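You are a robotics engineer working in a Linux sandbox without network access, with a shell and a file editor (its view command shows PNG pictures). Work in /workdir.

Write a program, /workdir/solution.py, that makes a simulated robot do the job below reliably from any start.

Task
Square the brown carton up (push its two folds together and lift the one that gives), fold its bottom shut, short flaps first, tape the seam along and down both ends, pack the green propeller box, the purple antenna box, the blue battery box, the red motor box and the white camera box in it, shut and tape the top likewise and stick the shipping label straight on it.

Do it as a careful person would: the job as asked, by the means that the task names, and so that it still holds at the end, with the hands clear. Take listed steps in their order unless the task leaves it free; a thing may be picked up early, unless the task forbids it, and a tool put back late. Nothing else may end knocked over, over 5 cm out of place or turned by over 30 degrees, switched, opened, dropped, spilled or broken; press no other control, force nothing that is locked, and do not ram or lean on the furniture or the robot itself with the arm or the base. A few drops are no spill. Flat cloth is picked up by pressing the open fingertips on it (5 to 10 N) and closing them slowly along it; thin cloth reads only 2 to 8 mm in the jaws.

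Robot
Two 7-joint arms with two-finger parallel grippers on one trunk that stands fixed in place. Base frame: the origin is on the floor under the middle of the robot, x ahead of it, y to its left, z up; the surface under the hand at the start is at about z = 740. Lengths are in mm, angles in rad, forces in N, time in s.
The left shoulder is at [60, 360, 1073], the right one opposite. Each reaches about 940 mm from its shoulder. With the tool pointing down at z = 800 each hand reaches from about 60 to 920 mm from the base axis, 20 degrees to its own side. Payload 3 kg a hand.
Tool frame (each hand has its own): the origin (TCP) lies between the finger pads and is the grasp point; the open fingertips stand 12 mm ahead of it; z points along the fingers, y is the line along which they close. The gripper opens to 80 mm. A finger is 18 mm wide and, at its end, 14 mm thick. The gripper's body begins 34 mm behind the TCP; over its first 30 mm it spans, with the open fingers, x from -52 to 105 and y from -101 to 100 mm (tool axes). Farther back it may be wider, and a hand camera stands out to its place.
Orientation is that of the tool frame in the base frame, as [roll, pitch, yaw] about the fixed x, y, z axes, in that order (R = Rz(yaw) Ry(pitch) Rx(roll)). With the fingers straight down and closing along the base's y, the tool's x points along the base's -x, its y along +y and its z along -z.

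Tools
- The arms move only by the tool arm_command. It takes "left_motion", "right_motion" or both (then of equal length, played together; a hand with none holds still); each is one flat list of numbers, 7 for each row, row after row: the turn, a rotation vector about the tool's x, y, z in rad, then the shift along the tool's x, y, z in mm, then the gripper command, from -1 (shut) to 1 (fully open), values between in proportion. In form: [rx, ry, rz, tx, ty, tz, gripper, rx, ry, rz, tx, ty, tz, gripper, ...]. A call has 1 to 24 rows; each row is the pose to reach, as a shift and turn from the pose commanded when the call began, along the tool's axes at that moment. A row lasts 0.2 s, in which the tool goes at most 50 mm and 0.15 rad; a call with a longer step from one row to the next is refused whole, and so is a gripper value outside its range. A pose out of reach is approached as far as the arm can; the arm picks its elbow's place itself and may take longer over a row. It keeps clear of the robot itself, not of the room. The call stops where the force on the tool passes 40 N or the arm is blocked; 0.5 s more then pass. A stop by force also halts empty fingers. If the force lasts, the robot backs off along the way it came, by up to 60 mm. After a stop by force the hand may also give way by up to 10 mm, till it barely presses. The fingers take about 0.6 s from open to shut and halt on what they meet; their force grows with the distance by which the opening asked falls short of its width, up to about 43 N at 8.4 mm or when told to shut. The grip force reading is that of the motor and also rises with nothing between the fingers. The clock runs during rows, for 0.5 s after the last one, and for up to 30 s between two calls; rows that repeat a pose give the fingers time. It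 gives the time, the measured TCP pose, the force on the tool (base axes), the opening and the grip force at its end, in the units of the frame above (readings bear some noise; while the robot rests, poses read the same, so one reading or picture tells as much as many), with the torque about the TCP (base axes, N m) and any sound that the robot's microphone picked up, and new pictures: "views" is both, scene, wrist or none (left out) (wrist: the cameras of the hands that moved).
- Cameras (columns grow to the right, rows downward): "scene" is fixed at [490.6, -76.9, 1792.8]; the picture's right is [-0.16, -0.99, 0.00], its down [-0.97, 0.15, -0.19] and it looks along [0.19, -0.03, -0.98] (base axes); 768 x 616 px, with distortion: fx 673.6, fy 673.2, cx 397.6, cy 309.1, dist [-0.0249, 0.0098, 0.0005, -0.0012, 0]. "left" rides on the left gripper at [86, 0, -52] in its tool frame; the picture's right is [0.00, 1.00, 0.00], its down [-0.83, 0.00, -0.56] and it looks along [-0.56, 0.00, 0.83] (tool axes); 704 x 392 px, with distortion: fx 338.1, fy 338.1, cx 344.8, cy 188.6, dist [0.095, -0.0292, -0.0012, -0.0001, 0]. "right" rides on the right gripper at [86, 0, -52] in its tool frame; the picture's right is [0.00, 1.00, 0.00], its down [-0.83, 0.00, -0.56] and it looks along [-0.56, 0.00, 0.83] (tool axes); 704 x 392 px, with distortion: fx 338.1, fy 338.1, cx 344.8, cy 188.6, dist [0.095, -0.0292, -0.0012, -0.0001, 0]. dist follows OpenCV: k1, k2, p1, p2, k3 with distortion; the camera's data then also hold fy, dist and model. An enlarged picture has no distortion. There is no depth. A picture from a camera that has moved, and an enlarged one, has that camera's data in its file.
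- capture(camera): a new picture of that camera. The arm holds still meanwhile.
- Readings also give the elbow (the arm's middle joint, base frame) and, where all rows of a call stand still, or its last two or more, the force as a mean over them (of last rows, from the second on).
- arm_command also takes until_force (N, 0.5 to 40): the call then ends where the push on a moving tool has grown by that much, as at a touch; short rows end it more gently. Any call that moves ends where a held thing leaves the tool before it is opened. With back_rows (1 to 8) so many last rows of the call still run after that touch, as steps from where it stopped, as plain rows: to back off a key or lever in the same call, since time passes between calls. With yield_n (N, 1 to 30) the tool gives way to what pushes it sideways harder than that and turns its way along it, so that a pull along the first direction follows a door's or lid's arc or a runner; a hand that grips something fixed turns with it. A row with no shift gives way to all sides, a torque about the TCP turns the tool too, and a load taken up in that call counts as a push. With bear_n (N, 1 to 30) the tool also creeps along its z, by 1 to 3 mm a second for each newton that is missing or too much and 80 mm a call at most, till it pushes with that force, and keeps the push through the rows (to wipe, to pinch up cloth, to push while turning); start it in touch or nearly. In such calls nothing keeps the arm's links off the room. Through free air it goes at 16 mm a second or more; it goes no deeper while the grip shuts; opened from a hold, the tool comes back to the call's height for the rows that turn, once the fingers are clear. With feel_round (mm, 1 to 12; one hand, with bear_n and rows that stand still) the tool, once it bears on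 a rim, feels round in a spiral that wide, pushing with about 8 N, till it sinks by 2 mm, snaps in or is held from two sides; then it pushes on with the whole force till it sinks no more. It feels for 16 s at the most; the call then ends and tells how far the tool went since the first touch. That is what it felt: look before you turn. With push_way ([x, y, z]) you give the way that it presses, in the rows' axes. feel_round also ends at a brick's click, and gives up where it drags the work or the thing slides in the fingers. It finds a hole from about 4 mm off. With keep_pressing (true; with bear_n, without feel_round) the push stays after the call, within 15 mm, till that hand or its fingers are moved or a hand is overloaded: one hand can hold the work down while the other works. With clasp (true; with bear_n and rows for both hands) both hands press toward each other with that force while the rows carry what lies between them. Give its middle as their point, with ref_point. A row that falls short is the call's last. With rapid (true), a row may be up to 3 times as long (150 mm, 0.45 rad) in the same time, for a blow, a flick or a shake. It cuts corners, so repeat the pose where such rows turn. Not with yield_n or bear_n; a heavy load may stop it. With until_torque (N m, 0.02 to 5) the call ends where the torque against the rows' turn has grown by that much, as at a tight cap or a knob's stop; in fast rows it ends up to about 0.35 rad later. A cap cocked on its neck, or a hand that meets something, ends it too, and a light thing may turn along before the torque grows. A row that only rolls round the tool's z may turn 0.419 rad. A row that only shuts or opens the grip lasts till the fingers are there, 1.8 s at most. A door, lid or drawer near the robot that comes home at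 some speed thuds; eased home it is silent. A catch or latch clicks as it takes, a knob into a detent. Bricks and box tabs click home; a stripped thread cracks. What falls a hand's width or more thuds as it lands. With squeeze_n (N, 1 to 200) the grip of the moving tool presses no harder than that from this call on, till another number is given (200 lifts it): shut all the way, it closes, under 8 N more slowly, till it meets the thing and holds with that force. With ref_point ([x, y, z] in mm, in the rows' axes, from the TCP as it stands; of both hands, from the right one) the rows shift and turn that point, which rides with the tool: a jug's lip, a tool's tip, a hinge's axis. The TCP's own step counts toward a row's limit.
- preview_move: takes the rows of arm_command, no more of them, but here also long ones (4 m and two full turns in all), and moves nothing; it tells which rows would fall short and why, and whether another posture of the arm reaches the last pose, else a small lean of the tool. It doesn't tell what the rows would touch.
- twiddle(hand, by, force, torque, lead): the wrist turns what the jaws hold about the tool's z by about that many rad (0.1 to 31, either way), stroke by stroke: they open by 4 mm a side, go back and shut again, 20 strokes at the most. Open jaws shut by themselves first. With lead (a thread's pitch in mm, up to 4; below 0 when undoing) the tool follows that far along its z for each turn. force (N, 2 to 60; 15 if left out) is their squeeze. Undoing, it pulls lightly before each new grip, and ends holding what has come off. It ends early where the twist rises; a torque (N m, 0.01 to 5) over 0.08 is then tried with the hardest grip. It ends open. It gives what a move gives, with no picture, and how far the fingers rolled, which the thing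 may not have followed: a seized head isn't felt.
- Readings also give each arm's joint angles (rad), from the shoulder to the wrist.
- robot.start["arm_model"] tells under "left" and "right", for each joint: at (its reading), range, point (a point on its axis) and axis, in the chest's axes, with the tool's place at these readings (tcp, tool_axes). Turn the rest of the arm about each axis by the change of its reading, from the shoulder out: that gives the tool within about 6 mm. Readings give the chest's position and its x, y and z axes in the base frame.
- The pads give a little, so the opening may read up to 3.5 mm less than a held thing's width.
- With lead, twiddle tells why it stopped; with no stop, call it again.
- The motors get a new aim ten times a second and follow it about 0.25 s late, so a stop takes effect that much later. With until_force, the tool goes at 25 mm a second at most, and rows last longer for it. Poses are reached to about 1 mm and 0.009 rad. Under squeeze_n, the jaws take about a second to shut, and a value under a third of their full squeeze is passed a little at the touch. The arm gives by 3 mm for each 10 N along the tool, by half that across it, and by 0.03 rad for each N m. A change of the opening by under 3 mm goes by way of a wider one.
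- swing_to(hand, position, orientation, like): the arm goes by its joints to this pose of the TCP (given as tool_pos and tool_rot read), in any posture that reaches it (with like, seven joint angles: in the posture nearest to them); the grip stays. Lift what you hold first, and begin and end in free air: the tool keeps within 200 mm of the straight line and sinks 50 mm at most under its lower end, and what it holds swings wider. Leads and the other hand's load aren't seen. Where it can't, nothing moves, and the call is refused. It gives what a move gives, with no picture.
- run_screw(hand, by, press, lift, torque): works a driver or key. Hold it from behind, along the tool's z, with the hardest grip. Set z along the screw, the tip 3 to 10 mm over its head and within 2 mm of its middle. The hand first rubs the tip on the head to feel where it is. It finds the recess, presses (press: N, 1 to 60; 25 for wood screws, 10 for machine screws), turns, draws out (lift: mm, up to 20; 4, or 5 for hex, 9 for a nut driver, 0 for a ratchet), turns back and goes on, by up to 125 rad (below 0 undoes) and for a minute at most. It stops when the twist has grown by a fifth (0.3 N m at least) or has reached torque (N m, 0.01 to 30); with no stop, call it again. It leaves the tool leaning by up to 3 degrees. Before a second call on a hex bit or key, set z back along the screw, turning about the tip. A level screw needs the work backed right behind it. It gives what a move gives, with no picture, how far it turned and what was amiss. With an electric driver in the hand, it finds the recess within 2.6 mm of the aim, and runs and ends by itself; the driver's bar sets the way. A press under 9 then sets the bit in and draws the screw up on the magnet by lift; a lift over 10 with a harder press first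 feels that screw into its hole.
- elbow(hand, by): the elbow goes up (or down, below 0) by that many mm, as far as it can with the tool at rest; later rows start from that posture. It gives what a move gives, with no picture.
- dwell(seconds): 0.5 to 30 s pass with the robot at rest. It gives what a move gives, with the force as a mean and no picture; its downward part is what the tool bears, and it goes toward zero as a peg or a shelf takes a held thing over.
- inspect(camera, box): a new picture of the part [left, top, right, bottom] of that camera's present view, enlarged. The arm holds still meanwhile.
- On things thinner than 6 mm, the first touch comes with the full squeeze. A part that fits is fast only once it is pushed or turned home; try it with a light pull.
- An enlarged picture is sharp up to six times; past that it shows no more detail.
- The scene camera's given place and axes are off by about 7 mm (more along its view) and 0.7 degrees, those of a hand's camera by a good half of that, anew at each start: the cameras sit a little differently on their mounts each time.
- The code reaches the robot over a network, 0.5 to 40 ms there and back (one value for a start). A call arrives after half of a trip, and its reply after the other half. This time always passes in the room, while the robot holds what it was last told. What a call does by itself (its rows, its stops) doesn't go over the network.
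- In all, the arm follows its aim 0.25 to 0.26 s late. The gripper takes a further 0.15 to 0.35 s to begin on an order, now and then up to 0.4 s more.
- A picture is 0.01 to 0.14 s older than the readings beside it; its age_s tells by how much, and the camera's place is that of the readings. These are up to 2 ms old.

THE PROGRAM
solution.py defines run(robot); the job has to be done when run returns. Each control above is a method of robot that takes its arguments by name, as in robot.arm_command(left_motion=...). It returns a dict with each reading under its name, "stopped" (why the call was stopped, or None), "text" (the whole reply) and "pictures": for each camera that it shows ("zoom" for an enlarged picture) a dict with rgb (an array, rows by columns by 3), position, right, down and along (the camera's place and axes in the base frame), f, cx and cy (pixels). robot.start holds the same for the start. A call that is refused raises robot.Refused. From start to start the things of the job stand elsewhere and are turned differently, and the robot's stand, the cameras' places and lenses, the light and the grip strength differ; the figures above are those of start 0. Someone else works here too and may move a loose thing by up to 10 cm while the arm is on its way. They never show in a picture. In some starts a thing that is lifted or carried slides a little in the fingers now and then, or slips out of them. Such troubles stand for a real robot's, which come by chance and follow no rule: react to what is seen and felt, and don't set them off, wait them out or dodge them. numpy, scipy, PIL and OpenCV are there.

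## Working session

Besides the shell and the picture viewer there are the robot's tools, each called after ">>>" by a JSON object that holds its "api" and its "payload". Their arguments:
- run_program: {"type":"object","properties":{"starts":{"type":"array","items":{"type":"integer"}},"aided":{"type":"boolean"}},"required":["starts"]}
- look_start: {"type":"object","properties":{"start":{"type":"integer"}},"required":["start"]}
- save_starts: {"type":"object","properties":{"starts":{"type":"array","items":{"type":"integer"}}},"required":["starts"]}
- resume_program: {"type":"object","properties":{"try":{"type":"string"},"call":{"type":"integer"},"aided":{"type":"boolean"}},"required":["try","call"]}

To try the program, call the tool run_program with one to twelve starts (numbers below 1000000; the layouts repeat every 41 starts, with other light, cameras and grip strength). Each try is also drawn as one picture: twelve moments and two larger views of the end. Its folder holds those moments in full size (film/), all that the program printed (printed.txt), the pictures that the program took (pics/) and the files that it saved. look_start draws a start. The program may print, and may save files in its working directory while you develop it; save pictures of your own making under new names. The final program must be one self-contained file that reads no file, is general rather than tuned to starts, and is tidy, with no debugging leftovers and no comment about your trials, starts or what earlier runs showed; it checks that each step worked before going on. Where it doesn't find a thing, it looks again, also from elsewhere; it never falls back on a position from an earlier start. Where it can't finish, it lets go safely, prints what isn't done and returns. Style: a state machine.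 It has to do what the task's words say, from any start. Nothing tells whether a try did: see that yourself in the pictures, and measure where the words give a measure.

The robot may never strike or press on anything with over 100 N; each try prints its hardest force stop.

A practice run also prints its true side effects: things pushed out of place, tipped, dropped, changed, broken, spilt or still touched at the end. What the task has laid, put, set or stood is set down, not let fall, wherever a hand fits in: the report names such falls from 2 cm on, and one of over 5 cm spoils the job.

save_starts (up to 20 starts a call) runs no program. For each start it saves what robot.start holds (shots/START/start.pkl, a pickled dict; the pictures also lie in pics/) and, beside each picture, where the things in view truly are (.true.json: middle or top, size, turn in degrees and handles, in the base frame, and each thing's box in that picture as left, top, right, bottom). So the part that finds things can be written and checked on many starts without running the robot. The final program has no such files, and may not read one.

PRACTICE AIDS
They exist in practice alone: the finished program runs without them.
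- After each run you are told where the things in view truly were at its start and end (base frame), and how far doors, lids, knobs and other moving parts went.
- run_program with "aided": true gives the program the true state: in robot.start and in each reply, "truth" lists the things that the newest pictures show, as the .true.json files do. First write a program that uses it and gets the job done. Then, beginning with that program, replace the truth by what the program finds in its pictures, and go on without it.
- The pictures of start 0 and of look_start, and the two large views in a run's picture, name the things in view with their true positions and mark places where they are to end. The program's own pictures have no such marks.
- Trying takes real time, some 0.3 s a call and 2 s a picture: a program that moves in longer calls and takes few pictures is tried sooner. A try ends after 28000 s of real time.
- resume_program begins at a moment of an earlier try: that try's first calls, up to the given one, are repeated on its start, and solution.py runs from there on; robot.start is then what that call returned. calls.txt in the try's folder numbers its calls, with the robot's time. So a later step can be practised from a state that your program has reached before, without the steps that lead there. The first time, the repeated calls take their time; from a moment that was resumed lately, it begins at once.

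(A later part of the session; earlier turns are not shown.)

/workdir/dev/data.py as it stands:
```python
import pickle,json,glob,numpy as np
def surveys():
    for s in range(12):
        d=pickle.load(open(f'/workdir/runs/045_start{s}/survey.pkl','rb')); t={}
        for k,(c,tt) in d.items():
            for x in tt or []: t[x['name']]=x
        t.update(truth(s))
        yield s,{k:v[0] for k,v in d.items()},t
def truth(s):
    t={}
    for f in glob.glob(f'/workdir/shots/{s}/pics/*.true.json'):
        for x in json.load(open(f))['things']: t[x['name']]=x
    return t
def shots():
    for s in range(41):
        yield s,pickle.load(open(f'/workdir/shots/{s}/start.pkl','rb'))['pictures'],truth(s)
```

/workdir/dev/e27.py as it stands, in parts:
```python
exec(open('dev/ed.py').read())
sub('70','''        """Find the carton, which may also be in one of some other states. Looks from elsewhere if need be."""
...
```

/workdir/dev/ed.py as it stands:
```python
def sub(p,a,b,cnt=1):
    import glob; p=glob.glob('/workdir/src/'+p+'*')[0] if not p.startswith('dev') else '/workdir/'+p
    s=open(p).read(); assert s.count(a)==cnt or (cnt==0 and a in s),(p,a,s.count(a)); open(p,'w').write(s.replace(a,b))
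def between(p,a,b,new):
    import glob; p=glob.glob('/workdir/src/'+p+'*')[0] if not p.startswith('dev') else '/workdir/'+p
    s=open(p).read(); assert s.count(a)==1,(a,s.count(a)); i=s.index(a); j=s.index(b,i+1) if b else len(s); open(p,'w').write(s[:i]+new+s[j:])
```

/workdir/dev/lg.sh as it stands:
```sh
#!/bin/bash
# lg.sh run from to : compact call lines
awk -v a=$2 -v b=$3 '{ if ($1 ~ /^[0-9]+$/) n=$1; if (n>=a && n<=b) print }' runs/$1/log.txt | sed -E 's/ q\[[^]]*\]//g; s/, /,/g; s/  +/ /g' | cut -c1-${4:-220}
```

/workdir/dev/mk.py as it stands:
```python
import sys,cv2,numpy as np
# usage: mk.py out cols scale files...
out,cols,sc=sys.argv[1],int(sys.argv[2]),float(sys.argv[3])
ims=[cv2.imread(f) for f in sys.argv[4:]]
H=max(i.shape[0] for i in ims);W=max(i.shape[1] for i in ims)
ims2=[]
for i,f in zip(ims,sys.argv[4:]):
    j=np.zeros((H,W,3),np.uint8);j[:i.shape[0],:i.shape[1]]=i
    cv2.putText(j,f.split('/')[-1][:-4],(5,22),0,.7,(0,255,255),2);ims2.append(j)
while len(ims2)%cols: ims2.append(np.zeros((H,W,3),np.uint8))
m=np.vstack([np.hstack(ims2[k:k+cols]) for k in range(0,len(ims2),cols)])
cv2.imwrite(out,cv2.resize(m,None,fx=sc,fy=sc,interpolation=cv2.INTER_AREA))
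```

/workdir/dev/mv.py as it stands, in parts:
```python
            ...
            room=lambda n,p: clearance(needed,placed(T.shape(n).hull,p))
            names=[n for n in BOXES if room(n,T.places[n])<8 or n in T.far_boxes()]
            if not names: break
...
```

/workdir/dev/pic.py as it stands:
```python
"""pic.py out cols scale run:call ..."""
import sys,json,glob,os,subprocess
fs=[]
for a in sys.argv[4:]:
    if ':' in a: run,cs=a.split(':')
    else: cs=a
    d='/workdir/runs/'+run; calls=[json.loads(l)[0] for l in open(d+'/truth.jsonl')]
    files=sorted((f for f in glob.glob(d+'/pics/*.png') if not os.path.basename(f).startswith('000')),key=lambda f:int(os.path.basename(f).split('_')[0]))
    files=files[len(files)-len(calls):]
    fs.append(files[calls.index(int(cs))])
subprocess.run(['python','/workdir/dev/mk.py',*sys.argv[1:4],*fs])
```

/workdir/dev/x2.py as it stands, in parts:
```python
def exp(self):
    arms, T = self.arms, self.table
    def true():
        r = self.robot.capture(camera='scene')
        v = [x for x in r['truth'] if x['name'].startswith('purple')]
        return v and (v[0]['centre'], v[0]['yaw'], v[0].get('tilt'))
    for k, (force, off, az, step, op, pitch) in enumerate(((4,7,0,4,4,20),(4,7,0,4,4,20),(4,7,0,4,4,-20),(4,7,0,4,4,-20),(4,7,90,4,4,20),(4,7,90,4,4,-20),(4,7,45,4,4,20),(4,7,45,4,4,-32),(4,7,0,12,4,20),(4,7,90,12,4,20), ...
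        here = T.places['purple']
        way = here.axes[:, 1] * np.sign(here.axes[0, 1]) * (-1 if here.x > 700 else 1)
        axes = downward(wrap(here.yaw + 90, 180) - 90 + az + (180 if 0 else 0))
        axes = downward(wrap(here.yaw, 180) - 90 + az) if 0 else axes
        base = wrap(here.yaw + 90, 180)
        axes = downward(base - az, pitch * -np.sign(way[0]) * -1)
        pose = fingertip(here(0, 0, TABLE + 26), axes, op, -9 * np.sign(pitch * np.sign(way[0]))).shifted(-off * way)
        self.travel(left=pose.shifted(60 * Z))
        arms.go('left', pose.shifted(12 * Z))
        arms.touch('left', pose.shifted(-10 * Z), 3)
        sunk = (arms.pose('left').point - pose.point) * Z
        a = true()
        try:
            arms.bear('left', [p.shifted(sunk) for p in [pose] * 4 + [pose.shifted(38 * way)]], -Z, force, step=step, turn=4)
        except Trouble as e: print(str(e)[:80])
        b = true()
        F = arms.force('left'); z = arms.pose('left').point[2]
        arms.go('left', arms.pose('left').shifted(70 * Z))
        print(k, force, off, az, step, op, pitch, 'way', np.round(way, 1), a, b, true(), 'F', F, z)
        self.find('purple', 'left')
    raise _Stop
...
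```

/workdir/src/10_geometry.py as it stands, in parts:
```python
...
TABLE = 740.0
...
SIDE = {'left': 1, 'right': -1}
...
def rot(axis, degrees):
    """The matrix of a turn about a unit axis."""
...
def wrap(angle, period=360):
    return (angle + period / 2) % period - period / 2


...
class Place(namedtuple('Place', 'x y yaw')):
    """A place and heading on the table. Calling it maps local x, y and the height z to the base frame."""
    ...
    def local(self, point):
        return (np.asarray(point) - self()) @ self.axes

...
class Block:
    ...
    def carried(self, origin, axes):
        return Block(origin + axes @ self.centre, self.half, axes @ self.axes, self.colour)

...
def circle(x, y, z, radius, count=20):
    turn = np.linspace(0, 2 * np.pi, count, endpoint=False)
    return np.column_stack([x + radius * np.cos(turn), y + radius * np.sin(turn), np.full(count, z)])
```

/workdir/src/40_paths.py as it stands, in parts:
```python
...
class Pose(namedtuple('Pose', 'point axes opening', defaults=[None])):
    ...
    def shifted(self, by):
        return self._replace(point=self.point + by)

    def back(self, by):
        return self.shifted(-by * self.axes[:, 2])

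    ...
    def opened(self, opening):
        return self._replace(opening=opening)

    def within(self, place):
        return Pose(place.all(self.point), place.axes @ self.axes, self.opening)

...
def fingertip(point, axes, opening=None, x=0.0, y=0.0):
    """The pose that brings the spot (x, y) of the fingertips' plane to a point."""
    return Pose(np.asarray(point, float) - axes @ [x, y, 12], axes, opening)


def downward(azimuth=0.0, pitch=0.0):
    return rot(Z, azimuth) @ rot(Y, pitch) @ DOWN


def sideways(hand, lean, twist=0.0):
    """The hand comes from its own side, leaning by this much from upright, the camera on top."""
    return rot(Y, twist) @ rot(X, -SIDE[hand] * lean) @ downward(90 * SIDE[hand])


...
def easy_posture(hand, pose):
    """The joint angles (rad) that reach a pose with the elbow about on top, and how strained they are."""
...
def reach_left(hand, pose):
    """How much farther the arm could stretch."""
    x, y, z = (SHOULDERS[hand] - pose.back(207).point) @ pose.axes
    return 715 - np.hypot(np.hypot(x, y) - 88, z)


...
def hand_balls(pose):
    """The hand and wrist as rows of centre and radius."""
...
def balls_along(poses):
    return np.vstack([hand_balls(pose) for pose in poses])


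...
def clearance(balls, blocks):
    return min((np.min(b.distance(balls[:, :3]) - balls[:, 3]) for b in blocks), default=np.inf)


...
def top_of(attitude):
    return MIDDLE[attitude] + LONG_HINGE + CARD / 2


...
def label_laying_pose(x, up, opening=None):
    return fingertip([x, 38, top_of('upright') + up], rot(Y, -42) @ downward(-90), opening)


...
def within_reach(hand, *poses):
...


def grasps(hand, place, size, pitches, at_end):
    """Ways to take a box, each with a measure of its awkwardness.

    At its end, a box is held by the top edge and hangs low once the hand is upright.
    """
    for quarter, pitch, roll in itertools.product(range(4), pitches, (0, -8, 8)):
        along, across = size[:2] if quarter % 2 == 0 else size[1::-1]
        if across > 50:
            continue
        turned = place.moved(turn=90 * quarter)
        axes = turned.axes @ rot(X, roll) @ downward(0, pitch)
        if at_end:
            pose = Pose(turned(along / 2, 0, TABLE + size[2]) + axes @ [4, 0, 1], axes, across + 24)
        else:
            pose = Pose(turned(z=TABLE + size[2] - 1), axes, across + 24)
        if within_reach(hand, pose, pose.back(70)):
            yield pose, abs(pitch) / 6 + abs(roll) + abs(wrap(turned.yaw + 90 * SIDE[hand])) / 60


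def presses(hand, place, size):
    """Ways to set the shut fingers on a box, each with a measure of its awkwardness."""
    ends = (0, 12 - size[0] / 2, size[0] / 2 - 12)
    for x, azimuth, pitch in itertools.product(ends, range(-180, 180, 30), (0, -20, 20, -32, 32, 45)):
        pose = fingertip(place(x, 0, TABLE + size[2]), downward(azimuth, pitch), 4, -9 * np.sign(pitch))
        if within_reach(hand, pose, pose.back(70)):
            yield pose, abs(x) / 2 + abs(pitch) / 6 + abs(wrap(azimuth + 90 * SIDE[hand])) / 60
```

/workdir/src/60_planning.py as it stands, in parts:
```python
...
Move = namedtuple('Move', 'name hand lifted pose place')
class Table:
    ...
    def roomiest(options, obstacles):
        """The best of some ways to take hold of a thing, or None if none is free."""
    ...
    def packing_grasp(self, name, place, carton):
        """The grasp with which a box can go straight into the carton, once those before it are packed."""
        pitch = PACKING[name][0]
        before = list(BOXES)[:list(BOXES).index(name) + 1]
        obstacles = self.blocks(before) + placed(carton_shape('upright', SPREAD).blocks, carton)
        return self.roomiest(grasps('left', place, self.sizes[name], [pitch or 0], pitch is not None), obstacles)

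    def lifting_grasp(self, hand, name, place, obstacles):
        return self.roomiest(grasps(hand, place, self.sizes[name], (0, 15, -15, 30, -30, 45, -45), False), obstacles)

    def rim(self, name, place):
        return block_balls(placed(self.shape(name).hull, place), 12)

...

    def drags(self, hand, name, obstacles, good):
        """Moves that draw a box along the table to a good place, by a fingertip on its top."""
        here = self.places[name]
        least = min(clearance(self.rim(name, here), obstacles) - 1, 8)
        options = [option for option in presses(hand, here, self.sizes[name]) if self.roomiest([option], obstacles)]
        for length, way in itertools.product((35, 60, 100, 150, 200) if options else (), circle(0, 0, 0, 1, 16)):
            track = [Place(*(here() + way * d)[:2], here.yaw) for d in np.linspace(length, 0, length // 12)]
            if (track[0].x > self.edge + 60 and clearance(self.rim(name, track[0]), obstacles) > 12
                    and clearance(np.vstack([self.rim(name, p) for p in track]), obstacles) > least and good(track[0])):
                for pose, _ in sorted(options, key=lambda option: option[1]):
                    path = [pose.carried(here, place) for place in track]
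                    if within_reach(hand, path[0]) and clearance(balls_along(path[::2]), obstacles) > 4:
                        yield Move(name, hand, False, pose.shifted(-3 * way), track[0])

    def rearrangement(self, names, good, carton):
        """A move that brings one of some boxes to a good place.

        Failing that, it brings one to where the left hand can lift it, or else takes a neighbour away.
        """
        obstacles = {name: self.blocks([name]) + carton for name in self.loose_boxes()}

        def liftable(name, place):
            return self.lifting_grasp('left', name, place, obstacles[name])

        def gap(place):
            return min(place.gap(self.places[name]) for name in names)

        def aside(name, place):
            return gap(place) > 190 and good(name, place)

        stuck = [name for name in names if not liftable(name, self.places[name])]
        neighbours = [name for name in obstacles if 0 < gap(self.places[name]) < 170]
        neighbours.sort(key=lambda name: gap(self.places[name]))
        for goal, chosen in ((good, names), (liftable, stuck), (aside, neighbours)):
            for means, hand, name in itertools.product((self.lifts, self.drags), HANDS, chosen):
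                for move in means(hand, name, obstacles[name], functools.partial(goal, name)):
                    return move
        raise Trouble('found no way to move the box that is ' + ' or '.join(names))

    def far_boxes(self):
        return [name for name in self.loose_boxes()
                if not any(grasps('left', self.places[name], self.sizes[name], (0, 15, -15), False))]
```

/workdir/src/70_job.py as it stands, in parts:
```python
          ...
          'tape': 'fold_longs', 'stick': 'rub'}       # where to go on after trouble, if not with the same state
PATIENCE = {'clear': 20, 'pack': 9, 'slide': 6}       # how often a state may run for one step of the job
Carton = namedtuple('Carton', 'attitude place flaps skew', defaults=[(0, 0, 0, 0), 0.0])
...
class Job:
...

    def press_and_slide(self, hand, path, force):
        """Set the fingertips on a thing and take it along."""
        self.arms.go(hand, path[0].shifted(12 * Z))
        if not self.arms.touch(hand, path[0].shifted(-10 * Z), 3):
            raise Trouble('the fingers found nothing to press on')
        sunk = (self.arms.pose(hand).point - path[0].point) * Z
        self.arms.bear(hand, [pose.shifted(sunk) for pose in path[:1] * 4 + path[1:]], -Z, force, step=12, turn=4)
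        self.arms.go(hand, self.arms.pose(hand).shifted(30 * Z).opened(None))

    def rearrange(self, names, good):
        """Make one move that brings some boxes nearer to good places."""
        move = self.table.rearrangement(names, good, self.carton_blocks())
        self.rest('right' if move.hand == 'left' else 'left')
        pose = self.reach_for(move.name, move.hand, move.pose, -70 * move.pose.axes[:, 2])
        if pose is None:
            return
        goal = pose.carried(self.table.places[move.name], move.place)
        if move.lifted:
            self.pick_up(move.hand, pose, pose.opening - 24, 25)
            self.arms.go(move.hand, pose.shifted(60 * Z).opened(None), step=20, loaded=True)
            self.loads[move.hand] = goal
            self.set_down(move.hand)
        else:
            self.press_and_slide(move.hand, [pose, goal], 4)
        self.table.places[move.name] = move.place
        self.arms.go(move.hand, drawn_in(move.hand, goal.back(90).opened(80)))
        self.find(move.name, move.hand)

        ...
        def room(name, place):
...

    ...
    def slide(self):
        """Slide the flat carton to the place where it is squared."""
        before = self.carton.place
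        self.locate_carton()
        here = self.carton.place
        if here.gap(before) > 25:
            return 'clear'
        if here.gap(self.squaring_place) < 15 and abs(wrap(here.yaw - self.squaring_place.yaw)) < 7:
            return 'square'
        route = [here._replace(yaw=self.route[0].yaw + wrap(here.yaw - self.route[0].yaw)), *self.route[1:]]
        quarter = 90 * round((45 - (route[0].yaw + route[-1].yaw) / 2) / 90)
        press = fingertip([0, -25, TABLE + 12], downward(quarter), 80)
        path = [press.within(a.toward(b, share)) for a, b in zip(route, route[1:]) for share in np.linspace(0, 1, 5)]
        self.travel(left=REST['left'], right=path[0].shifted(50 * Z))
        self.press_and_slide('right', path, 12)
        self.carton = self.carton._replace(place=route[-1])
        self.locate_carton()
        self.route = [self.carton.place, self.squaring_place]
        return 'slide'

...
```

```bash
cd /workdir; export OMP_NUM_THREADS=1; cat > /tmp/e.py <<'E'
exec(open('dev/ed.py').read())
between('40','def presses(',None,'''def presses(hand, place, size):
    """Ways to set an edge of the shut fingers on a box, each with a measure of its awkwardness."""
    ends = (0, 16 - size[0] / 2, size[0] / 2 - 16)
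    for x, azimuth, pitch in itertools.product(ends, range(-180, 180, 30), (-20, 20, -32, 32, 45)):
        pose = fingertip(place(x, 0, TABLE + size[2]), downward(azimuth, pitch), 4, -9 * np.sign(pitch))
        if within_reach(hand, pose, pose.back(70)):
            yield pose, abs(x) / 2 + abs(pitch) / 6 + abs(wrap(azimuth + 90 * SIDE[hand])) / 60
''')
between('60','    def drags(','    def rearrangement(','''    def drags(self, hand, name, obstacles, good):
        """Moves that draw a box along the table to a good place. The fingers press behind its middle, lest it tip."""
        here = self.places[name]
        least = min(clearance(self.rim(name, here), obstacles) - 1, 8)
        options = sorted(presses(hand, here, self.sizes[name]), key=lambda option: option[1])
        poses = [pose for pose, _ in options if self.roomiest([(pose, 0)], obstacles)]
        for length, way in itertools.product((35, 60, 100, 150, 200) if poses else (), circle(0, 0, 0, 1, 16)):
            track = [Place(*(here() + way * d)[:2], here.yaw) for d in np.linspace(length, 0, length // 12)]
            if (track[0].x > self.edge + 60 and clearance(self.rim(name, track[0]), obstacles) > 12
                    and clearance(np.vstack([self.rim(name, p) for p in track]), obstacles) > least and good(track[0])):
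                for pose in (pose.shifted(-10 * way) for pose in poses):
                    path = [pose.carried(here, place) for place in track]
                    if (within_reach(hand, path[0]) and self.roomiest([(pose, 0)], obstacles)
                            and clearance(balls_along(path[::2]), obstacles) > 4):
                        yield Move(name, hand, False, pose, track[0])

''')
sub('70',"def press_and_slide(self, hand, path, force):","def press_and_slide(self, hand, path, force, step):")
sub('70',"-Z, force, step=12, turn=4)","-Z, force, step=step, turn=4)")
sub('70',"[pose, goal], 4)","[pose, goal], 4, 5)")
sub('70',"self.press_and_slide('right', path, 12)","self.press_and_slide('right', path, 12, 12)")
sub('70',"'pack': 9","'pack': 12")
E
python /tmp/e.py; (timeout 570 python dev/mv.py > /tmp/mv4.txt; grep -c . /tmp/mv4.txt; grep 'TROUBLE' /tmp/mv4.txt; grep -o ':[lr]' /tmp/mv4.txt | wc -l;  grep -o 'DRAG' /tmp/mv4.txt | wc -l; cut -d' ' -f1,2 /tmp/mv4.txt | tr '\n' ' '); bash dev/lg.sh 054_start3 472 530 200 | sed -E 's/ q\[[^]]*\]//g' | head -90
```

```text
41
20 26s red:l[563,6,181]->[560,130,180] | blue:l[771,11,-2]->[710,-45,-135] purple:l[680,88,7]->[535,230,0] white:l[669,180,261]->[560,330,225] TROUBLE found no way to move the box that is green
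22 15s green:l[492,54,74]->[374,155,90] | red:l[792,-2,262]->[399,105,225] TROUBLE found no way to move the box that is blue
129
31
0 2s 1 5s 2 5s 3 7s 4 1s 5 5s 6 14s 7 2s 8 5s 9 2s 10 1s 11 2s 12 4s 13 3s 14 5s 15 4s 16 11s 17 1s 18 5s 19 9s 20 26s 21 5s 22 15s 23 13s 24 4s 25 1s 26 5s 27 4s 28 2s 29 2s 30 6s 31 5s 32 4s 33 3s 34 3s 35 3s 36 4s 37 5s 38 4s 39 9s 40 2s 472 t912 capture check_tape:1957>pictures_from:1513>look:739>capture:732 right
 fit upright [474.3,-225.6,28.0] [90.0,90.0,90.0,90.0] skew -1.9 ev 0.46 rad 0 cpu 0.5
 FIT upr [474.3,-225.6,28.0] [90,90,90,90] sk-2 ev 0.54 cpu 1 true y28 t90 mid[473.5,-225.0] bbf=90 btf=90.2 bw=92.6 fbf=90 ftf=90.3 lbf=89.7 ltf=90 lw=87.4 rbf=89.7 rtf=90 rw=87.4
 tape_cover 0.90
 tape_cover 1.00
 tape_cover 1.00
 tape_cover 1.00
STATE peel call 472 t 912
473 t914 peel:2032>rest:1597>travel:1509>travel:1227>rise:1200 | R [370.6,-377.8,1042.4] F[-0.3,-0.3,0.1] o80.0
474 t916 peel:2032>rest:1597>travel:1509>travel:1232 | R [500.8,-579.1,1109.6] F[-1.0,1.3,-0.4] o80.0
475 t917 peel:2034>reach_for:1587>travel:1509>travel:1227>rise:1200 | L [575.3,-75.2,1041.8] F[0.1,-0.7,-0.5] o80.2
476 t921 peel:2034>reach_for:1587>travel:1509>travel:1232 | L [721.7,-11.9,898.6] F[0.3,-0.8,0.8] o34.7
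477 t923 elbow peel:2034>reach_for:1587>travel:1509>travel:1242 | L [721.7,-12.0,898.8] F[-0.2,0.1,-0.6] o34.7 TEXT left hand OOR: row 1 // 
478 t923 capture peel:2034>reach_for:1588>find:1577>look:739>capture:732 left
 sure [806.4,7.2,14.0] e0.64 c0.98 s1.00
 sure [806.4,7.2,14.0] e0.64 c0.98 s1.00
 sure [806.4,7.2,14.0] e0.64 c0.98 s1.00
 sure [806.4,7.2,14.0] e0.64 c0.98 s1.00
 rec feeder True [806.4,7.2,14.0] err [2.4,1.2,1.0] cpu 0.2 true ([804.0,6.0,815.0],13.0,0)
479 t924 peel:2038 | L [727.1,-11.7,847.0] F[-0.6,-0.9,0.6] o34.7
480 t925 peel:2039 | L [740.1,-9.5,838.5] F[0.2,-0.3,-0.5] o34.7
481 t927 peel:2040 | L [763.2,-3.6,822.6] F[1.1,0.6,-0.7] o34.7
482 t929 peel:2041 | L [763.3,-3.9,832.3] F[-1.4,-1.3,3.4] o0.3
483 t934 peel:2042 | L [744.7,-9.3,942.8] F[-0.4,-0.4,0.1] o0.3
484 t934 capture peel:2045>look:739>capture:732 left
STATE stick call 484 t 934
485 t935 stick:2052>travel:1509>travel:1227>rise:1200 | L [744.0,-9.0,1038.4] F[0.5,0.8,-0.2] o0.3
486 t940 stick:2052>travel:1509>travel:1232 | L [450.4,-195.7,1006.1] F[-0.8,0.5,0.1] o0.3 | R [474.9,-480.0,1023.0] F[-1.0,-0.1,0.6] o80.0
487 t940 capture stick:2053>look:739>capture:732 left
488 t940 capture stick:2053>look:739>capture:732 right
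 fit upright [474.1,-225.4,27.7] [90.0,90.0,90.0,90.0] skew -1.8 ev 0.40 rad 0 cpu 0.5
489 t941 stick:2054 | L [449.6,-194.2,946.6] F[-0.3,0.1,0.0] o0.3
490 t946 stick:2055 | L [420.0,-210.6,869.2] F[0.5,0.5,0.8] o0.3
491 t948 stick:2058 | R [496.9,-192.9,872.4] F[2.4,-2.8,0.7] o3.7
492 t949 stick:2059 | R [497.7,-194.1,867.6] F[-1.0,0.4,-0.9] o3.7
493 t950 stick:2060 | R [497.9,-193.3,861.8] F[-8.1,1.0,22.6] o3.7
494 t954 stick:2061 | L [390.8,-226.4,874.0] F[0.0,0.0,0.3] o10.2 | (r F[-8.0,2.0,22.0])
495 t956 stick:2063 | L [375.9,-232.5,974.9] F[0.8,0.0,-0.2] o10.2 | (r F[-7.0,1.0,22.0])
496 t957 stick:2064 | R [567.4,-328.0,961.2] F[-0.9,0.9,-0.1] o3.7
STATE rub call 496 t 957
497 t958 rub:2070>locate_carton:1546>pictures_from:1512>travel:1509>travel:1227>rise:1200 | L [378.8,-231.3,1038.8] F[-0.5,0.3,0.0] o10.2 | R [565.8,-326.7,1038.8] F[0.5,0.0,-0.6] o3.7
498 t960 rub:2070>locate_carton:1546>pictures_from:1512>travel:1509>travel:1232 | L [382.0,-227.2,1039.5] F[0.1,-0.7,-0.2] o79.7 | R [557.6,-342.5,1038.9] F[-0.1,-0.2,-0.2] o79.8 TEXT left hand OOR: r
499 t962 swing_to rub:2070>locate_carton:1546>pictures_from:1512>travel:1509>travel:1230>swing:1253 | L [500.6,340.4,1159.8] F[0.1,-0.1,-0.1] o79.7
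500 t966 swing_to rub:2070>locate_carton:1546>pictures_from:1512>travel:1509>travel:1230>swing:1253 | R [499.9,-579.9,1159.5] F[-0.4,-0.3,0.0] o79.8
501 t971 rub:2070>locate_carton:1546>pictures_from:1512>travel:1509>travel:1232 | L [473.2,-51.1,1096.2] F[-0.5,-0.8,-0.2] o79.7 | R [475.4,-478.6,1024.0] F[1.5,0.2,-0.9] o79.8
502 t971 capture rub:2070>locate_carton:1546>pictures_from:1513>look:739>capture:732 left
503 t971 capture rub:2070>locate_carton:1546>pictures_from:1513>look:739>capture:732 right
 fit upright [471.0,-226.8,28.5] [90.0,90.0,90.0,90.0] skew -1.4 ev 0.43 rad 0 cpu 0.5
 FIT upr [471.0,-226.8,28.5] [90,90,90,90] sk-1 ev 0.43 cpu 1 true y28 t90 mid[471.0,-226.5] bbf=90 btf=90.2 bw=92.6 fbf=90 ftf=90.2 lbf=89.7 ltf=89.9 lw=87.4 rbf=89.7 rtf=89.9 rw=87.4
TROUBLE rub Trouble('the label is not on the carton')
504 t973 let_go:1693>withdraw:1679 | R [474.9,-502.6,1042.2] F[-0.2,-0.1,-0.7] o79.8
505 t974 let_go:1693>withdraw:1679 | L [472.6,-44.9,1130.9] F[0.0,0.7,-0.5] o79.7
506 t975 let_go:1693>unload:1686>grip:1189 | R [474.9,-502.2,1042.2] F[-0.2,0.4,-0.1] o79.8
507 t977 let_go:1693>unload:1686>grip:1189 | L [473.2,-44.1,1131.0] F[-0.1,-0.3,-0.1] o79.7
508 t978 let_go:1693>travel:1227>rise:1200 | R [474.3,-502.8,1111.0] F[0.3,-0.5,-0.5] o79.8
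509 t983 let_go:1693>travel:1232 | L [501.1,341.4,1110.0] F[0.9,0.3,-0.1] o79.7 | R [499.8,-579.7,1109.2] F[0.9,0.4,-0.3] o79.8
STATE rub call 509 t 983
510 t986 rub:2070>locate_carton:1546>pictures_from:1512>travel:1509>travel:1232 | L [472.0,-51.6,1098.4] F[0.2,0.5,0.3] o79.7 | R [472.5,-403.5,1096.4] F[0.8,-0.5,-0.4] o79.8
511 t986 capture rub:2070>locate_carton:1546>pictures_from:1513>look:739>capture:732 left
512 t986 capture rub:2070>locate_carton:1546>pictures_from:1513>look:739>capture:732 right
 fit upright [471.7,-226.8,28.4] [90.0,90.0,90.0,90.0] skew -1.6 ev 0.42 rad 0 cpu 0.5
 FIT upr [471.7,-226.8,28.4] [90,90,90,90] sk-2 ev 0.42 cpu 1 true y28 t90 mid[471.0,-226.5] bbf=90 btf=90.2 bw=92.6 fbf=90 ftf=90.2 lbf=89.7 ltf=89.9 lw=87.4 rbf=89.7 rtf=89.9 rw=87.4
TROUBLE rub Trouble('the label is not on the carton')
513 t988 let_go:1693>withdraw:1679 | R [472.3,-410.0,1128.9] F[0.0,0.0,-0.6] o79.8
514 t989 let_go:1693>withdraw:1679 | L [471.4,-44.7,1132.0] F[0.1,0.0,-0.6] o79.7
515 t990 let_go:1693>unload:1686>grip:1189 | R [472.2,-409.7,1128.8] F[0.4,0.1,0.2] o79.8
516 t991 let_go:1693>unload:1686>grip:1189 | L [471.2,-44.7,1131.9] F[0.3,-0.2,0.6] o79.7
517 t994 let_go:1693>travel:1232 | L [499.8,339.6,1109.4] F[0.5,-0.3,-0.1] o79.7 | R [500.6,-578.8,1111.6] F[0.2,-0.5,0.1] o79.8
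STATE rub call 517 t 994
518 t997 rub:2070>locate_carton:1546>pictures_from:1512>travel:1509>travel:1232 | L [475.1,-53.5,1097.6] F[-0.4,-0.6,-0.3] o79.7 | R [471.4,-401.7,1096.9] F[0.0,-0.5,-1.0] o79.8
519 t997 capture rub:2070>locate_carton:1546>pictures_from:1513>look:739>capture:732 left
520 t997 capture rub:2070>locate_carton:1546>pictures_from:1513>look:739>capture:732 right
 fit upright [471.7,-226.8,28.4] [90.0,90.0,90.0,90.0] skew -1.5 ev 0.42 rad 0 cpu 0.5
 FIT upr [471.7,-226.8,28.4] [90,90,90,90] sk-2 ev 0.42 cpu 1 true y28 t90 mid[471.0,-226.5] bbf=90 btf=90.2 bw=92.6 fbf=90 ftf=90.2 lbf=89.7 ltf=89.9 lw=87.4 rbf=89.7 rtf=89.9 rw=87.4
TROUBLE rub Trouble('the label is not on the carton')
Traceback (most recent call last):
 File "solution.py",line 2185,in wrapped
 try: return old(j)
 ~~~^^^
 File "solution.py",line 2074,in rub
 raise Trouble('the label is not on the carton')
<run_path>.Trouble: the label is not on the carton
```

```bash
cd /workdir; python dev/pic.py /tmp/a.png 3 0.9 054_start3:478 054_start3:484 054_start3:487 054_start3:488 054_start3:502 054_start3:503; grep -l 'STATE rub' runs/*/log.txt; grep -h 'label' runs/054_start3/truth.jsonl | tail -12 | python -c "
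import sys,json
for l in sys.stdin:
    d=json.loads(l); print(d[0],d[1],[(x['centre'],x['yaw'],x.get('tilt')) for x in d[2] if 'shipping' in x['name']])"
```

```text
runs/053_start0/log.txt
runs/053_start10/log.txt
runs/054_start3/log.txt
471 left [([804.0, 6.0, 815.0], -77.0, 0)]
472 right [([804.0, 6.0, 815.0], -77.0, 0)]
478 left [([804.0, 6.0, 815.0], -77.0, 0)]
484 left [([778.0, -1.0, 912.0], -76.0, 43)]
487 left [([475.0, -183.0, 969.0], -62.0, 55)]
488 right [([476.0, -183.0, 968.0], -62.0, 53)]
502 left [([434.0, -67.0, 1051.0], -90.0, 89)]
503 right [([434.0, -66.0, 1051.0], -90.0, 89)]
511 left [([432.0, -67.0, 1054.0], -91.0, 90)]
512 right [([432.0, -67.0, 1054.0], -90.0, 90)]
519 left [([436.0, -68.0, 1052.0], -90.0, 90)]
520 right [([436.0, -68.0, 1052.0], -90.0, 90)]
```

View /tmp/a.png

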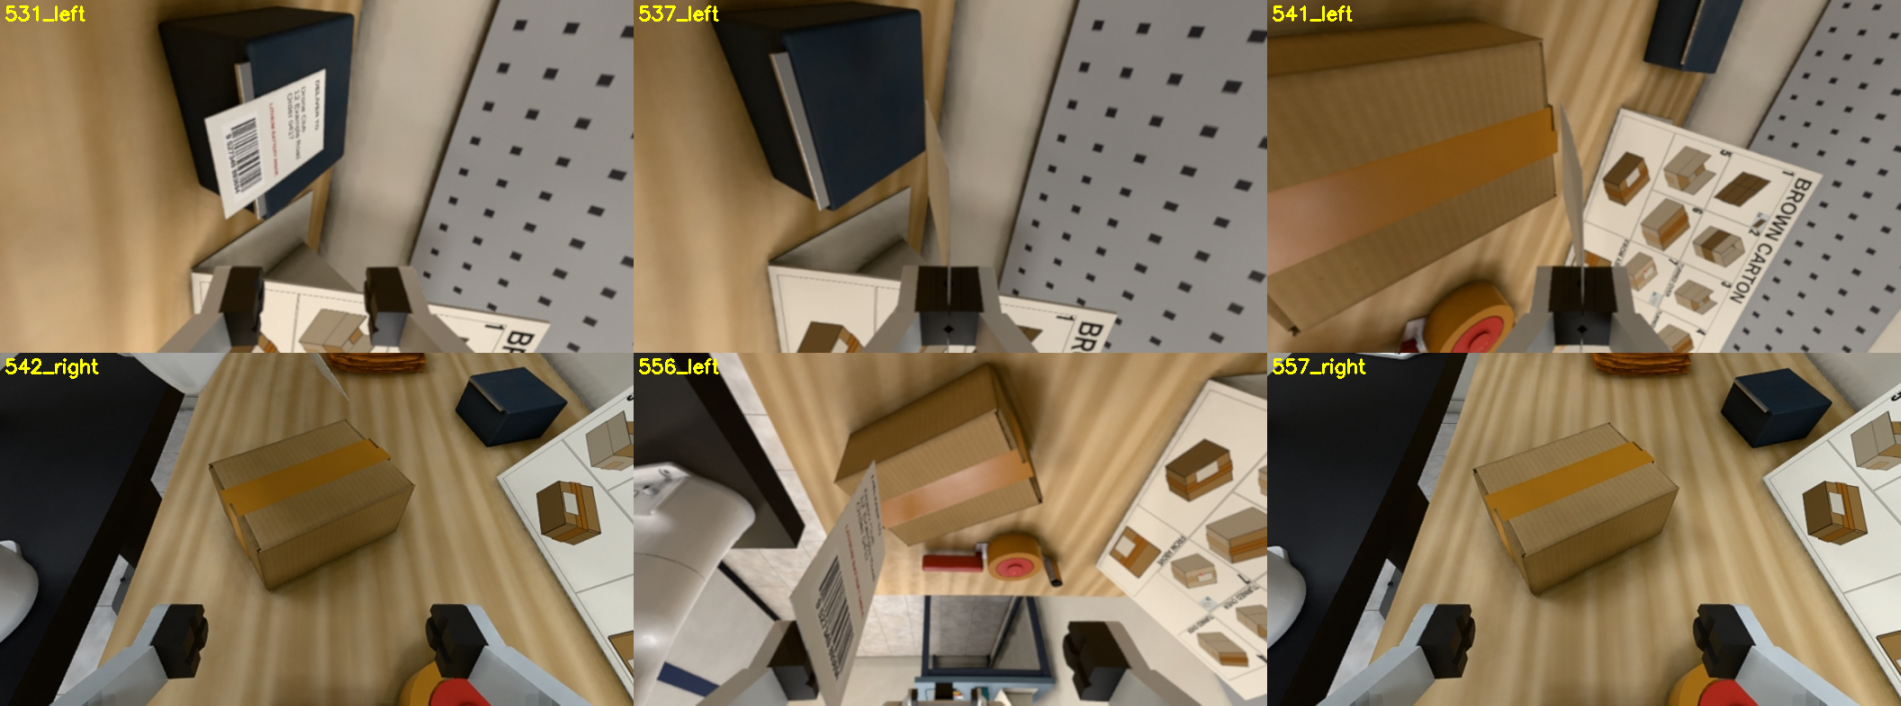

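```bash
cd /workdir; for r in 053_start0 053_start10; do sed -n '/STATE stick/,$p' runs/$r/log.txt | sed -E 's/ q\[[^]]*\]//g; s/, /,/g; s/ [a-z_]+:[0-9]+>[^|]*>/ /' | grep -v '^    ' | cut -c1-170 | head -32; done; sed -n '/STATE peel/,$p' runs/054_start13/log.txt | sed -E 's/ q\[[^]]*\]//g; s/, /,/g; s/ [a-z_]+:[0-9]+>[^|]*>/ /' | grep -v '^    ' | cut -c1-200 | head -14; python -c "
import sys; sys.path.insert(0,'dev')
from lib import *
p=Place(474.1,-225.4,27.7)
print(top_of('upright'), fingertip([36, 23, top_of('upright')], sideways('right', 60), 4, -9).within(p).point, p.local([497.9,-193.3,861.8]))"; ls runs/054_start3/film
```

```text
STATE stick call 391 t 760
392 t761  rise:1187 | L [817.7,77.0,1041.4] F[0.0,0.2,-0.9] o0.4
393 t766  travel:1215 | L [479.7,-90.9,1001.4] F[-0.1,-1.0,0.1] o0.4 | R [505.8,-371.8,1023.1] F[0.1,0.5,0.7] o79.9
394 t768 elbow travel:1220 | L [480.2,-90.5,1001.4] F[0.4,0.8,0.8] o0.4 TEXT time: 767.8 left_tool_pos: [480.2,-90.5,1001.4] left_tool_rot: [2.405,0.0,2.136] left_contact
395 t768 capture capture:733 left
396 t768 capture capture:733 right
397 t770  stick:2010 | L [479.8,-90.7,947.6] F[-1.2,0.4,0.2] o0.4
398 t775  stick:2011 | L [454.4,-108.0,868.7] F[-0.3,1.2,0.2] o0.4
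399 t777  stick:2014 | (l F[-4.0,4.0,1.0]) | R [528.1,-85.0,873.8] F[4.2,-3.7,-0.4] o3.1
400 t778  stick:2015 | R [528.2,-83.3,866.3] F[-1.8,1.3,3.1] o3.1
401 t779  stick:2016 | R [528.4,-83.1,861.8] F[-7.7,3.3,23.3] o3.1
402 t783  stick:2017 | L [425.6,-125.0,875.0] F[-0.6,0.2,0.3] o10.3 | (r F[-6.0,3.0,23.0])
403 t785  stick:2019 | L [413.7,-133.4,973.2] F[0.2,0.3,0.3] o10.3 | (r F[-6.0,4.0,22.0])
404 t787  stick:2020 | R [607.4,-212.7,960.9] F[0.0,-0.6,-0.7] o3.1
STATE rub call 404 t 787
405 t789  rise:1187 | L [415.1,-131.7,1041.0] F[0.2,-0.2,-0.1] o10.3 | R [605.9,-212.9,1038.1] F[0.4,0.4,0.4] o3.1
406 t792  travel:1215 | L [504.9,55.4,1095.9] F[-0.8,0.6,0.1] o80.0 | R [507.2,-372.6,1022.3] F[0.3,0.6,0.4] o79.3
407 t792 capture capture:733 left
408 t792 capture capture:733 right
   FIT upr [505.0,-121.2,32.4] [40,88,48,48] sk-2 ev 0.45 cpu 2 true y32 t90 mid[505.5,-120.5] bbf=90 btf=90.3 bw=92.6 fbf=90 ftf=90.2 lbf=89.7 ltf=90 lw=87.4 rbf=90 rtf=
409 t795  rise:1187 | R [506.0,-373.6,1040.0] F[0.5,-0.1,0.6] o79.3
410 t800  travel:1215 | L [516.8,-65.9,897.5] F[0.7,-1.4,1.0] o20.1 | R [506.5,-374.5,1024.0] F[0.3,0.3,-0.4] o79.3
411 t801 elbow travel:1220 | L [516.8,-66.7,896.6] F[-0.3,-0.8,-0.3] o20.1 TEXT time: 800.8 left_tool_pos: [516.8,-66.7,896.6] left_tool_rot: [3.14,0.002,-2.579] left_con
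412 t802  rub:2034 | L [518.3,-67.5,868.3] F[-0.1,-0.4,0.0] o20.1
413 t804  rub:2035 | L [519.2,-68.4,866.4] F[0.0,-0.6,-0.5] o20.1
414 t805  rub:2034 | L [501.5,-78.4,867.0] F[0.5,0.5,-0.2] o20.1
415 t807  rub:2035 | L [500.9,-79.2,867.3] F[-0.2,0.1,-0.5] o20.1
416 t808  rub:2034 | L [487.0,-87.4,867.1] F[1.2,0.5,-0.3] o20.1
417 t810  rub:2035 | L [486.0,-87.6,866.5] F[-0.4,-0.5,-0.4] o20.1
418 t811  rub:2034 | L [470.3,-99.2,867.2] F[-0.3,-0.5,-0.1] o20.1
419 t814  rub:2035 | L [469.4,-97.6,865.5] F[-0.4,-0.2,-0.2] o20.1
420 t814  rub:2034 | L [455.0,-109.5,867.2] F[-0.2,0.6,0.5] o20.1
STATE stick call 413 t 789
414 t790  rise:1187 | L [739.1,137.9,1039.6] F[0.3,0.0,-0.4] o0.4
415 t795  travel:1215 | L [470.0,-79.0,1003.1] F[1.1,0.9,-0.6] o0.4 | R [499.9,-361.3,1024.1] F[0.2,0.8,-0.4] o79.9
416 t795 capture capture:733 left
417 t795 capture capture:733 right
418 t798  stick:2010 | L [472.8,-79.2,948.9] F[0.1,-0.7,0.7] o0.4
419 t803  stick:2011 | L [447.5,-96.2,868.7] F[-0.9,-0.1,-0.3] o0.4
420 t805  stick:2014 | R [522.0,-70.2,872.7] F[1.3,-1.8,-0.6] o3.4
421 t806  stick:2015 | R [520.4,-70.1,867.2] F[0.7,-0.1,1.4] o3.4
422 t807  stick:2016 | R [520.2,-69.5,862.0] F[-6.3,-0.2,22.1] o3.4
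423 t811  stick:2017 | L [420.4,-114.7,873.9] F[0.1,-0.1,-0.6] o10.4 | (r F[-5.0,0.0,21.0])
424 t812  stick:2019 | L [407.9,-124.2,972.5] F[1.0,-0.5,0.1] o10.4 | (r F[-5.0,1.0,21.0])
425 t814  stick:2020 | R [605.1,-193.5,960.0] F[-0.4,-0.8,0.0] o3.4
STATE rub call 425 t 814
426 t815  rise:1187 | L [409.3,-122.8,1039.9] F[0.1,0.1,-1.3] o10.4 | R [605.7,-193.8,1041.0] F[0.0,0.4,-0.3] o3.4
427 t819  travel:1215 | L [500.1,69.9,1098.0] F[-0.8,-0.9,-0.3] o79.9 | R [500.4,-358.4,1022.8] F[0.2,-0.1,1.2] o80.0
428 t819 capture capture:733 left
429 t819 capture capture:733 right
   FIT upr [499.8,-106.3,35.0] [84,88,82,47] sk-1 ev 0.50 cpu 2 true y35 t90 mid[499.5,-106.0] bbf=90 btf=90.2 bw=92.6 fbf=90.1 ftf=90.2 lbf=89.7 ltf=89.9 lw=87.4 rbf=89.
430 t822  rise:1187 | R [501.1,-359.4,1039.6] F[0.0,0.0,0.6] o80.0
431 t827  travel:1215 | L [508.3,-53.3,896.8] F[0.0,-0.6,1.6] o19.9 | R [498.6,-360.0,1023.0] F[-0.2,-0.5,0.7] o80.0
432 t827  rub:2034 | L [509.3,-54.2,865.8] F[0.3,-0.1,0.7] o19.9
433 t830  rub:2035 | L [509.9,-54.2,866.0] F[-0.4,-0.1,-0.3] o19.9
434 t831  rub:2034 | L [494.6,-64.2,866.1] F[0.7,0.1,-0.8] o19.9
435 t833  rub:2035 | L [494.3,-64.5,866.5] F[0.0,0.2,1.1] o19.9
436 t834  rub:2034 | L [478.7,-75.3,867.2] F[0.7,0.1,-0.1] o19.9
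437 t836  rub:2035 | L [478.4,-76.3,866.6] F[-0.2,0.6,0.7] o19.9
438 t837  rub:2034 | L [463.4,-86.1,866.5] F[0.1,0.7,0.5] o19.9
439 t840  rub:2035 | L [462.4,-86.0,865.7] F[-0.4,0.3,-0.8] o19.9
440 t840  rub:2034 | L [448.1,-97.7,866.9] F[0.3,0.1,0.2] o19.9
441 t843  rub:2035 | L [447.5,-98.2,867.2] F[0.5,0.4,-0.1] o19.9
442 t844  rise:1187 | L [446.5,-98.0,1040.0] F[0.6,-0.1,0.1] o19.9 | R [499.3,-360.3,1039.8] F[-0.2,0.5,-0.3] o80.0
STATE peel call 508 t 981
509 t982  rise:1200 | R [420.4,-336.0,1038.1] F[0.8,-0.2,-0.3] o79.9
510 t985  travel:1232 | R [498.4,-581.6,1111.9] F[0.8,-0.1,1.1] o79.9
511 t986  rise:1200 | L [639.7,-41.5,1038.5] F[-0.2,-0.5,-0.6] o80.3
512 t991  travel:1232 | L [834.2,160.7,900.9] F[0.3,0.0,-0.2] o33.7
513 t993 elbow travel:1242 | L [834.1,161.2,900.8] F[0.0,0.2,0.1] o33.7 TEXT left hand OOR: row 1
514 t993 capture capture:732 left
515 t994  peel:2038 | L [834.7,163.7,847.3] F[0.2,-1.1,0.9] o33.7
516 t994  peel:2039 | L [847.6,164.0,838.3] F[0.4,0.4,0.1] o33.7
517 t996  peel:2040 | L [872.3,166.4,822.7] F[0.8,-1.4,0.1] o33.7
518 t997  peel:2041 | L [874.6,166.4,833.3] F[-0.2,1.8,1.9] o0.3 STOP stopped in row 1 (left hand): the force on the tool passed its limit at 40 N (the readings are from after the 
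TROUBLE peel Trouble('stopped in row 1 (left hand): the force on the tool passed its limit at 40 N (the readings are from after the stop); the commanded pose is now the measured one')
Traceback (most recent call last):
  File "solution.py",line 2185,in wrapped
844.5 [ 498.02 -193.52  858.29] [ 35.99  17.36 861.8 ]
00_0s.png
01_50s.png
02_85s.png
03_127s.png
04_179s.png
05_256s.png
06_317s.png
07_443s.png
08_610s.png
09_756s.png
10_891s.png
11_997s.png
```

```bash
cd /workdir; export OMP_NUM_THREADS=1; cat > /tmp/e.py <<'E'
exec(open('dev/ed.py').read())
sub('60',"for pose in (pose.shifted(-10 * way) for pose in poses):","for pose in (pose.shifted(-behind * way) for behind in (10, 3) for pose in poses):")
sub('dev/mv.py',"if room(n,T.places[n])<8 or n in T.far_boxes()]","if room(n,T.places[n])<8 or not T.packing_grasp(n,T.places[n],T.spot)]")
E
python /tmp/e.py; (timeout 570 python dev/mv.py > /tmp/mv5.txt; grep -c . /tmp/mv5.txt; grep 'TROUBLE' /tmp/mv5.txt; grep -o ':[lr]' /tmp/mv5.txt | wc -l;  grep -o 'DRAG' /tmp/mv5.txt | wc -l; grep DRAG /tmp/mv5.txt | sed -E 's/\[[^]]*\]->\[[^]]*\]//g' )
```

```text
41
126
25
1 6s green:l blue:l white:l purple:l DRAG |
2 5s green:l blue:l purple:l DRAG |
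6 12s red:l green:r blue:l purple:l DRAG |
8 6s green:l red:l purple:l DRAG |
9 2s green:l purple:l DRAG |
11 2s white:l purple:l DRAG |
13 3s red:l purple:l DRAG |
16 12s blue:l red:l white:l green:l DRAG green:l purple:l DRAG |
17 2s green:l blue:l DRAG |
18 6s blue:l red:l green:l DRAG purple:l DRAG |
19 13s green:l red:l blue:l DRAG blue:l purple:l DRAG |
20 3s purple:l red:l green:l DRAG |
21 7s green:l blue:l red:l white:l purple:l DRAG |
23 7s green:l blue:l red:l white:l purple:l DRAG |
26 4s blue:l red:l purple:l DRAG |
28 2s red:l white:l DRAG |
30 7s green:l blue:l white:l purple:l DRAG |
33 4s purple:l blue:l red:l green:l DRAG |
36 5s red:l white:l green:l DRAG blue:l DRAG |
38 4s blue:l purple:l DRAG |
39 8s green:l blue:l red:r purple:l DRAG purple:l |
```

```bash
cd /workdir; export OMP_NUM_THREADS=1; cat > /tmp/e.py <<'E'
exec(open('dev/ed.py').read())
sub('40',"def grasps(hand, place, size, pitches, at_end):","def grasps(hand, place, size, pitches, rolls, at_end=False):")
sub('40',"in itertools.product(range(4), pitches, (0, -8, 8)):","in itertools.product(range(4), pitches, rolls):")
sub('60',"""        return self.roomiest(grasps('left', place, self.sizes[name], [pitch or 0], pitch is not None), obstacles)
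""","""        options = grasps('left', place, self.sizes[name], [pitch or 0], (0, -8, 8), at_end=pitch is not None)
        return self.roomiest(options, obstacles)
""")
sub('60',"""        return self.roomiest(grasps(hand, place, self.sizes[name], (0, 15, -15, 30, -30, 45, -45), False), obstacles)
""","""        options = grasps(hand, place, self.sizes[name], (0, 15, -15, 30, -30, 45, -45), (0, -8, 8, -15, 15, -20, 20))
        return self.roomiest(options, obstacles)
""")
between('60',"\n    def far_boxes(",None,'')
E
python /tmp/e.py; (timeout 570 python dev/mv.py > /tmp/mv5.txt; grep -c . /tmp/mv5.txt; grep 'TROUBLE' /tmp/mv5.txt; grep -o ':[lr]' /tmp/mv5.txt | wc -l;  grep -o 'DRAG' /tmp/mv5.txt | wc -l; grep DRAG /tmp/mv5.txt | sed -E 's/\[[^]]*\]->\[[^]]*\]//g' ); cat > /tmp/d.py <<'E'
import sys; sys.path.insert(0,'/workdir/dev')
from lib import *
L=label_laying_pose(-32,15,1); top=top_of('upright')
def gap(a,b):
    return (np.linalg.norm(a[:,None,:3]-b[None,:,:3],axis=2)-a[:,None,3]-b[None,:,3]).min()
for lean,tw in ((60,0),(50,0),(50,15),(48,20),(45,25),(45,35),(40,35)):
    p=fingertip([36,30,top],rot(Z,tw)@sideways('right',lean),4,-9); b=hand_balls(p)
    print(lean,tw,'gap %.0f'%gap(b,hand_balls(L.opened(10))),'low %.1f'%((b[:18,2]-b[:18,3]).min()-top),[ '%.2f/%.0f'%(easy_posture('right',p.within(s))[1],reach_left('right',p.within(s))) for s in (Place(490,-220,30),Place(560,-100,25),Place(490,-100,30),Place(560,-250,30))])
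E
python /tmp/d.py
```

```text
41
126
14
2 5s green:l blue:l purple:l DRAG |
9 3s green:l purple:l DRAG |
11 2s white:l purple:l DRAG |
16 15s blue:l red:l white:l green:l DRAG green:l purple:l |
17 2s green:l blue:l DRAG |
18 8s blue:l red:l green:l DRAG purple:l DRAG |
19 8s green:l purple:l red:l blue:l DRAG |
20 3s purple:l red:l green:l DRAG |
28 4s red:l white:l DRAG |
33 5s purple:l blue:l red:l green:l DRAG |
36 7s red:l white:l green:l DRAG blue:l DRAG |
39 14s green:l blue:l red:r purple:l DRAG purple:l |
60 0 gap 4 low -5.7 ['0.01/248', '0.02/179', '0.01/234', '0.03/178']
50 0 gap 1 low 7.1 ['0.04/265', '0.04/189', '0.03/245', '0.02/196']
50 15 gap 2 low 7.1 ['0.01/225', '0.02/146', '0.03/202', '0.05/156']
48 20 gap -0 low 9.6 ['0.01/217', '0.01/136', '0.02/192', '0.02/150']
45 25 gap -5 low 13.2 ['0.02/213', '0.01/128', '0.01/186', '0.01/147']
45 35 gap -8 low 13.2 ['0.01/193', '0.03/104', '0.05/162', '0.02/128']
40 35 gap -14 low 19.1 ['0.03/209', '0.04/116', '0.04/175', '0.03/144']
```

```bash
cd /workdir; export OMP_NUM_THREADS=1; sed -i 's/^for lean,tw in .*/for x,y,lean,tw in itertools.product((42,),(18,),(50,53),(-10,0,10,20)):/; s/\[36,30,top\]/[x,y,top]/' /tmp/d.py; python /tmp/d.py
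```

```text
50 -10 gap 2 low 7.1 ['0.00/282', '0.01/209', '0.01/264', '0.04/213']
50 0 gap 8 low 7.1 ['0.03/254', '0.03/181', '0.03/236', '0.03/185']
50 10 gap 7 low 7.1 ['0.04/227', '0.04/152', '0.05/208', '0.03/158']
50 20 gap 6 low 7.1 ['0.01/202', '0.00/124', '0.01/180', '0.02/133']
53 -10 gap 3 low 3.4 ['0.03/279', '0.05/207', '0.04/262', '0.04/209']
53 0 gap 9 low 3.4 ['0.05/249', '0.05/178', '0.05/233', '0.01/179']
53 10 gap 9 low 3.4 ['0.02/221', '0.02/148', '0.03/203', '0.04/151']
53 20 gap 9 low 3.4 ['0.02/194', '0.01/119', '0.00/174', '0.02/126']
```

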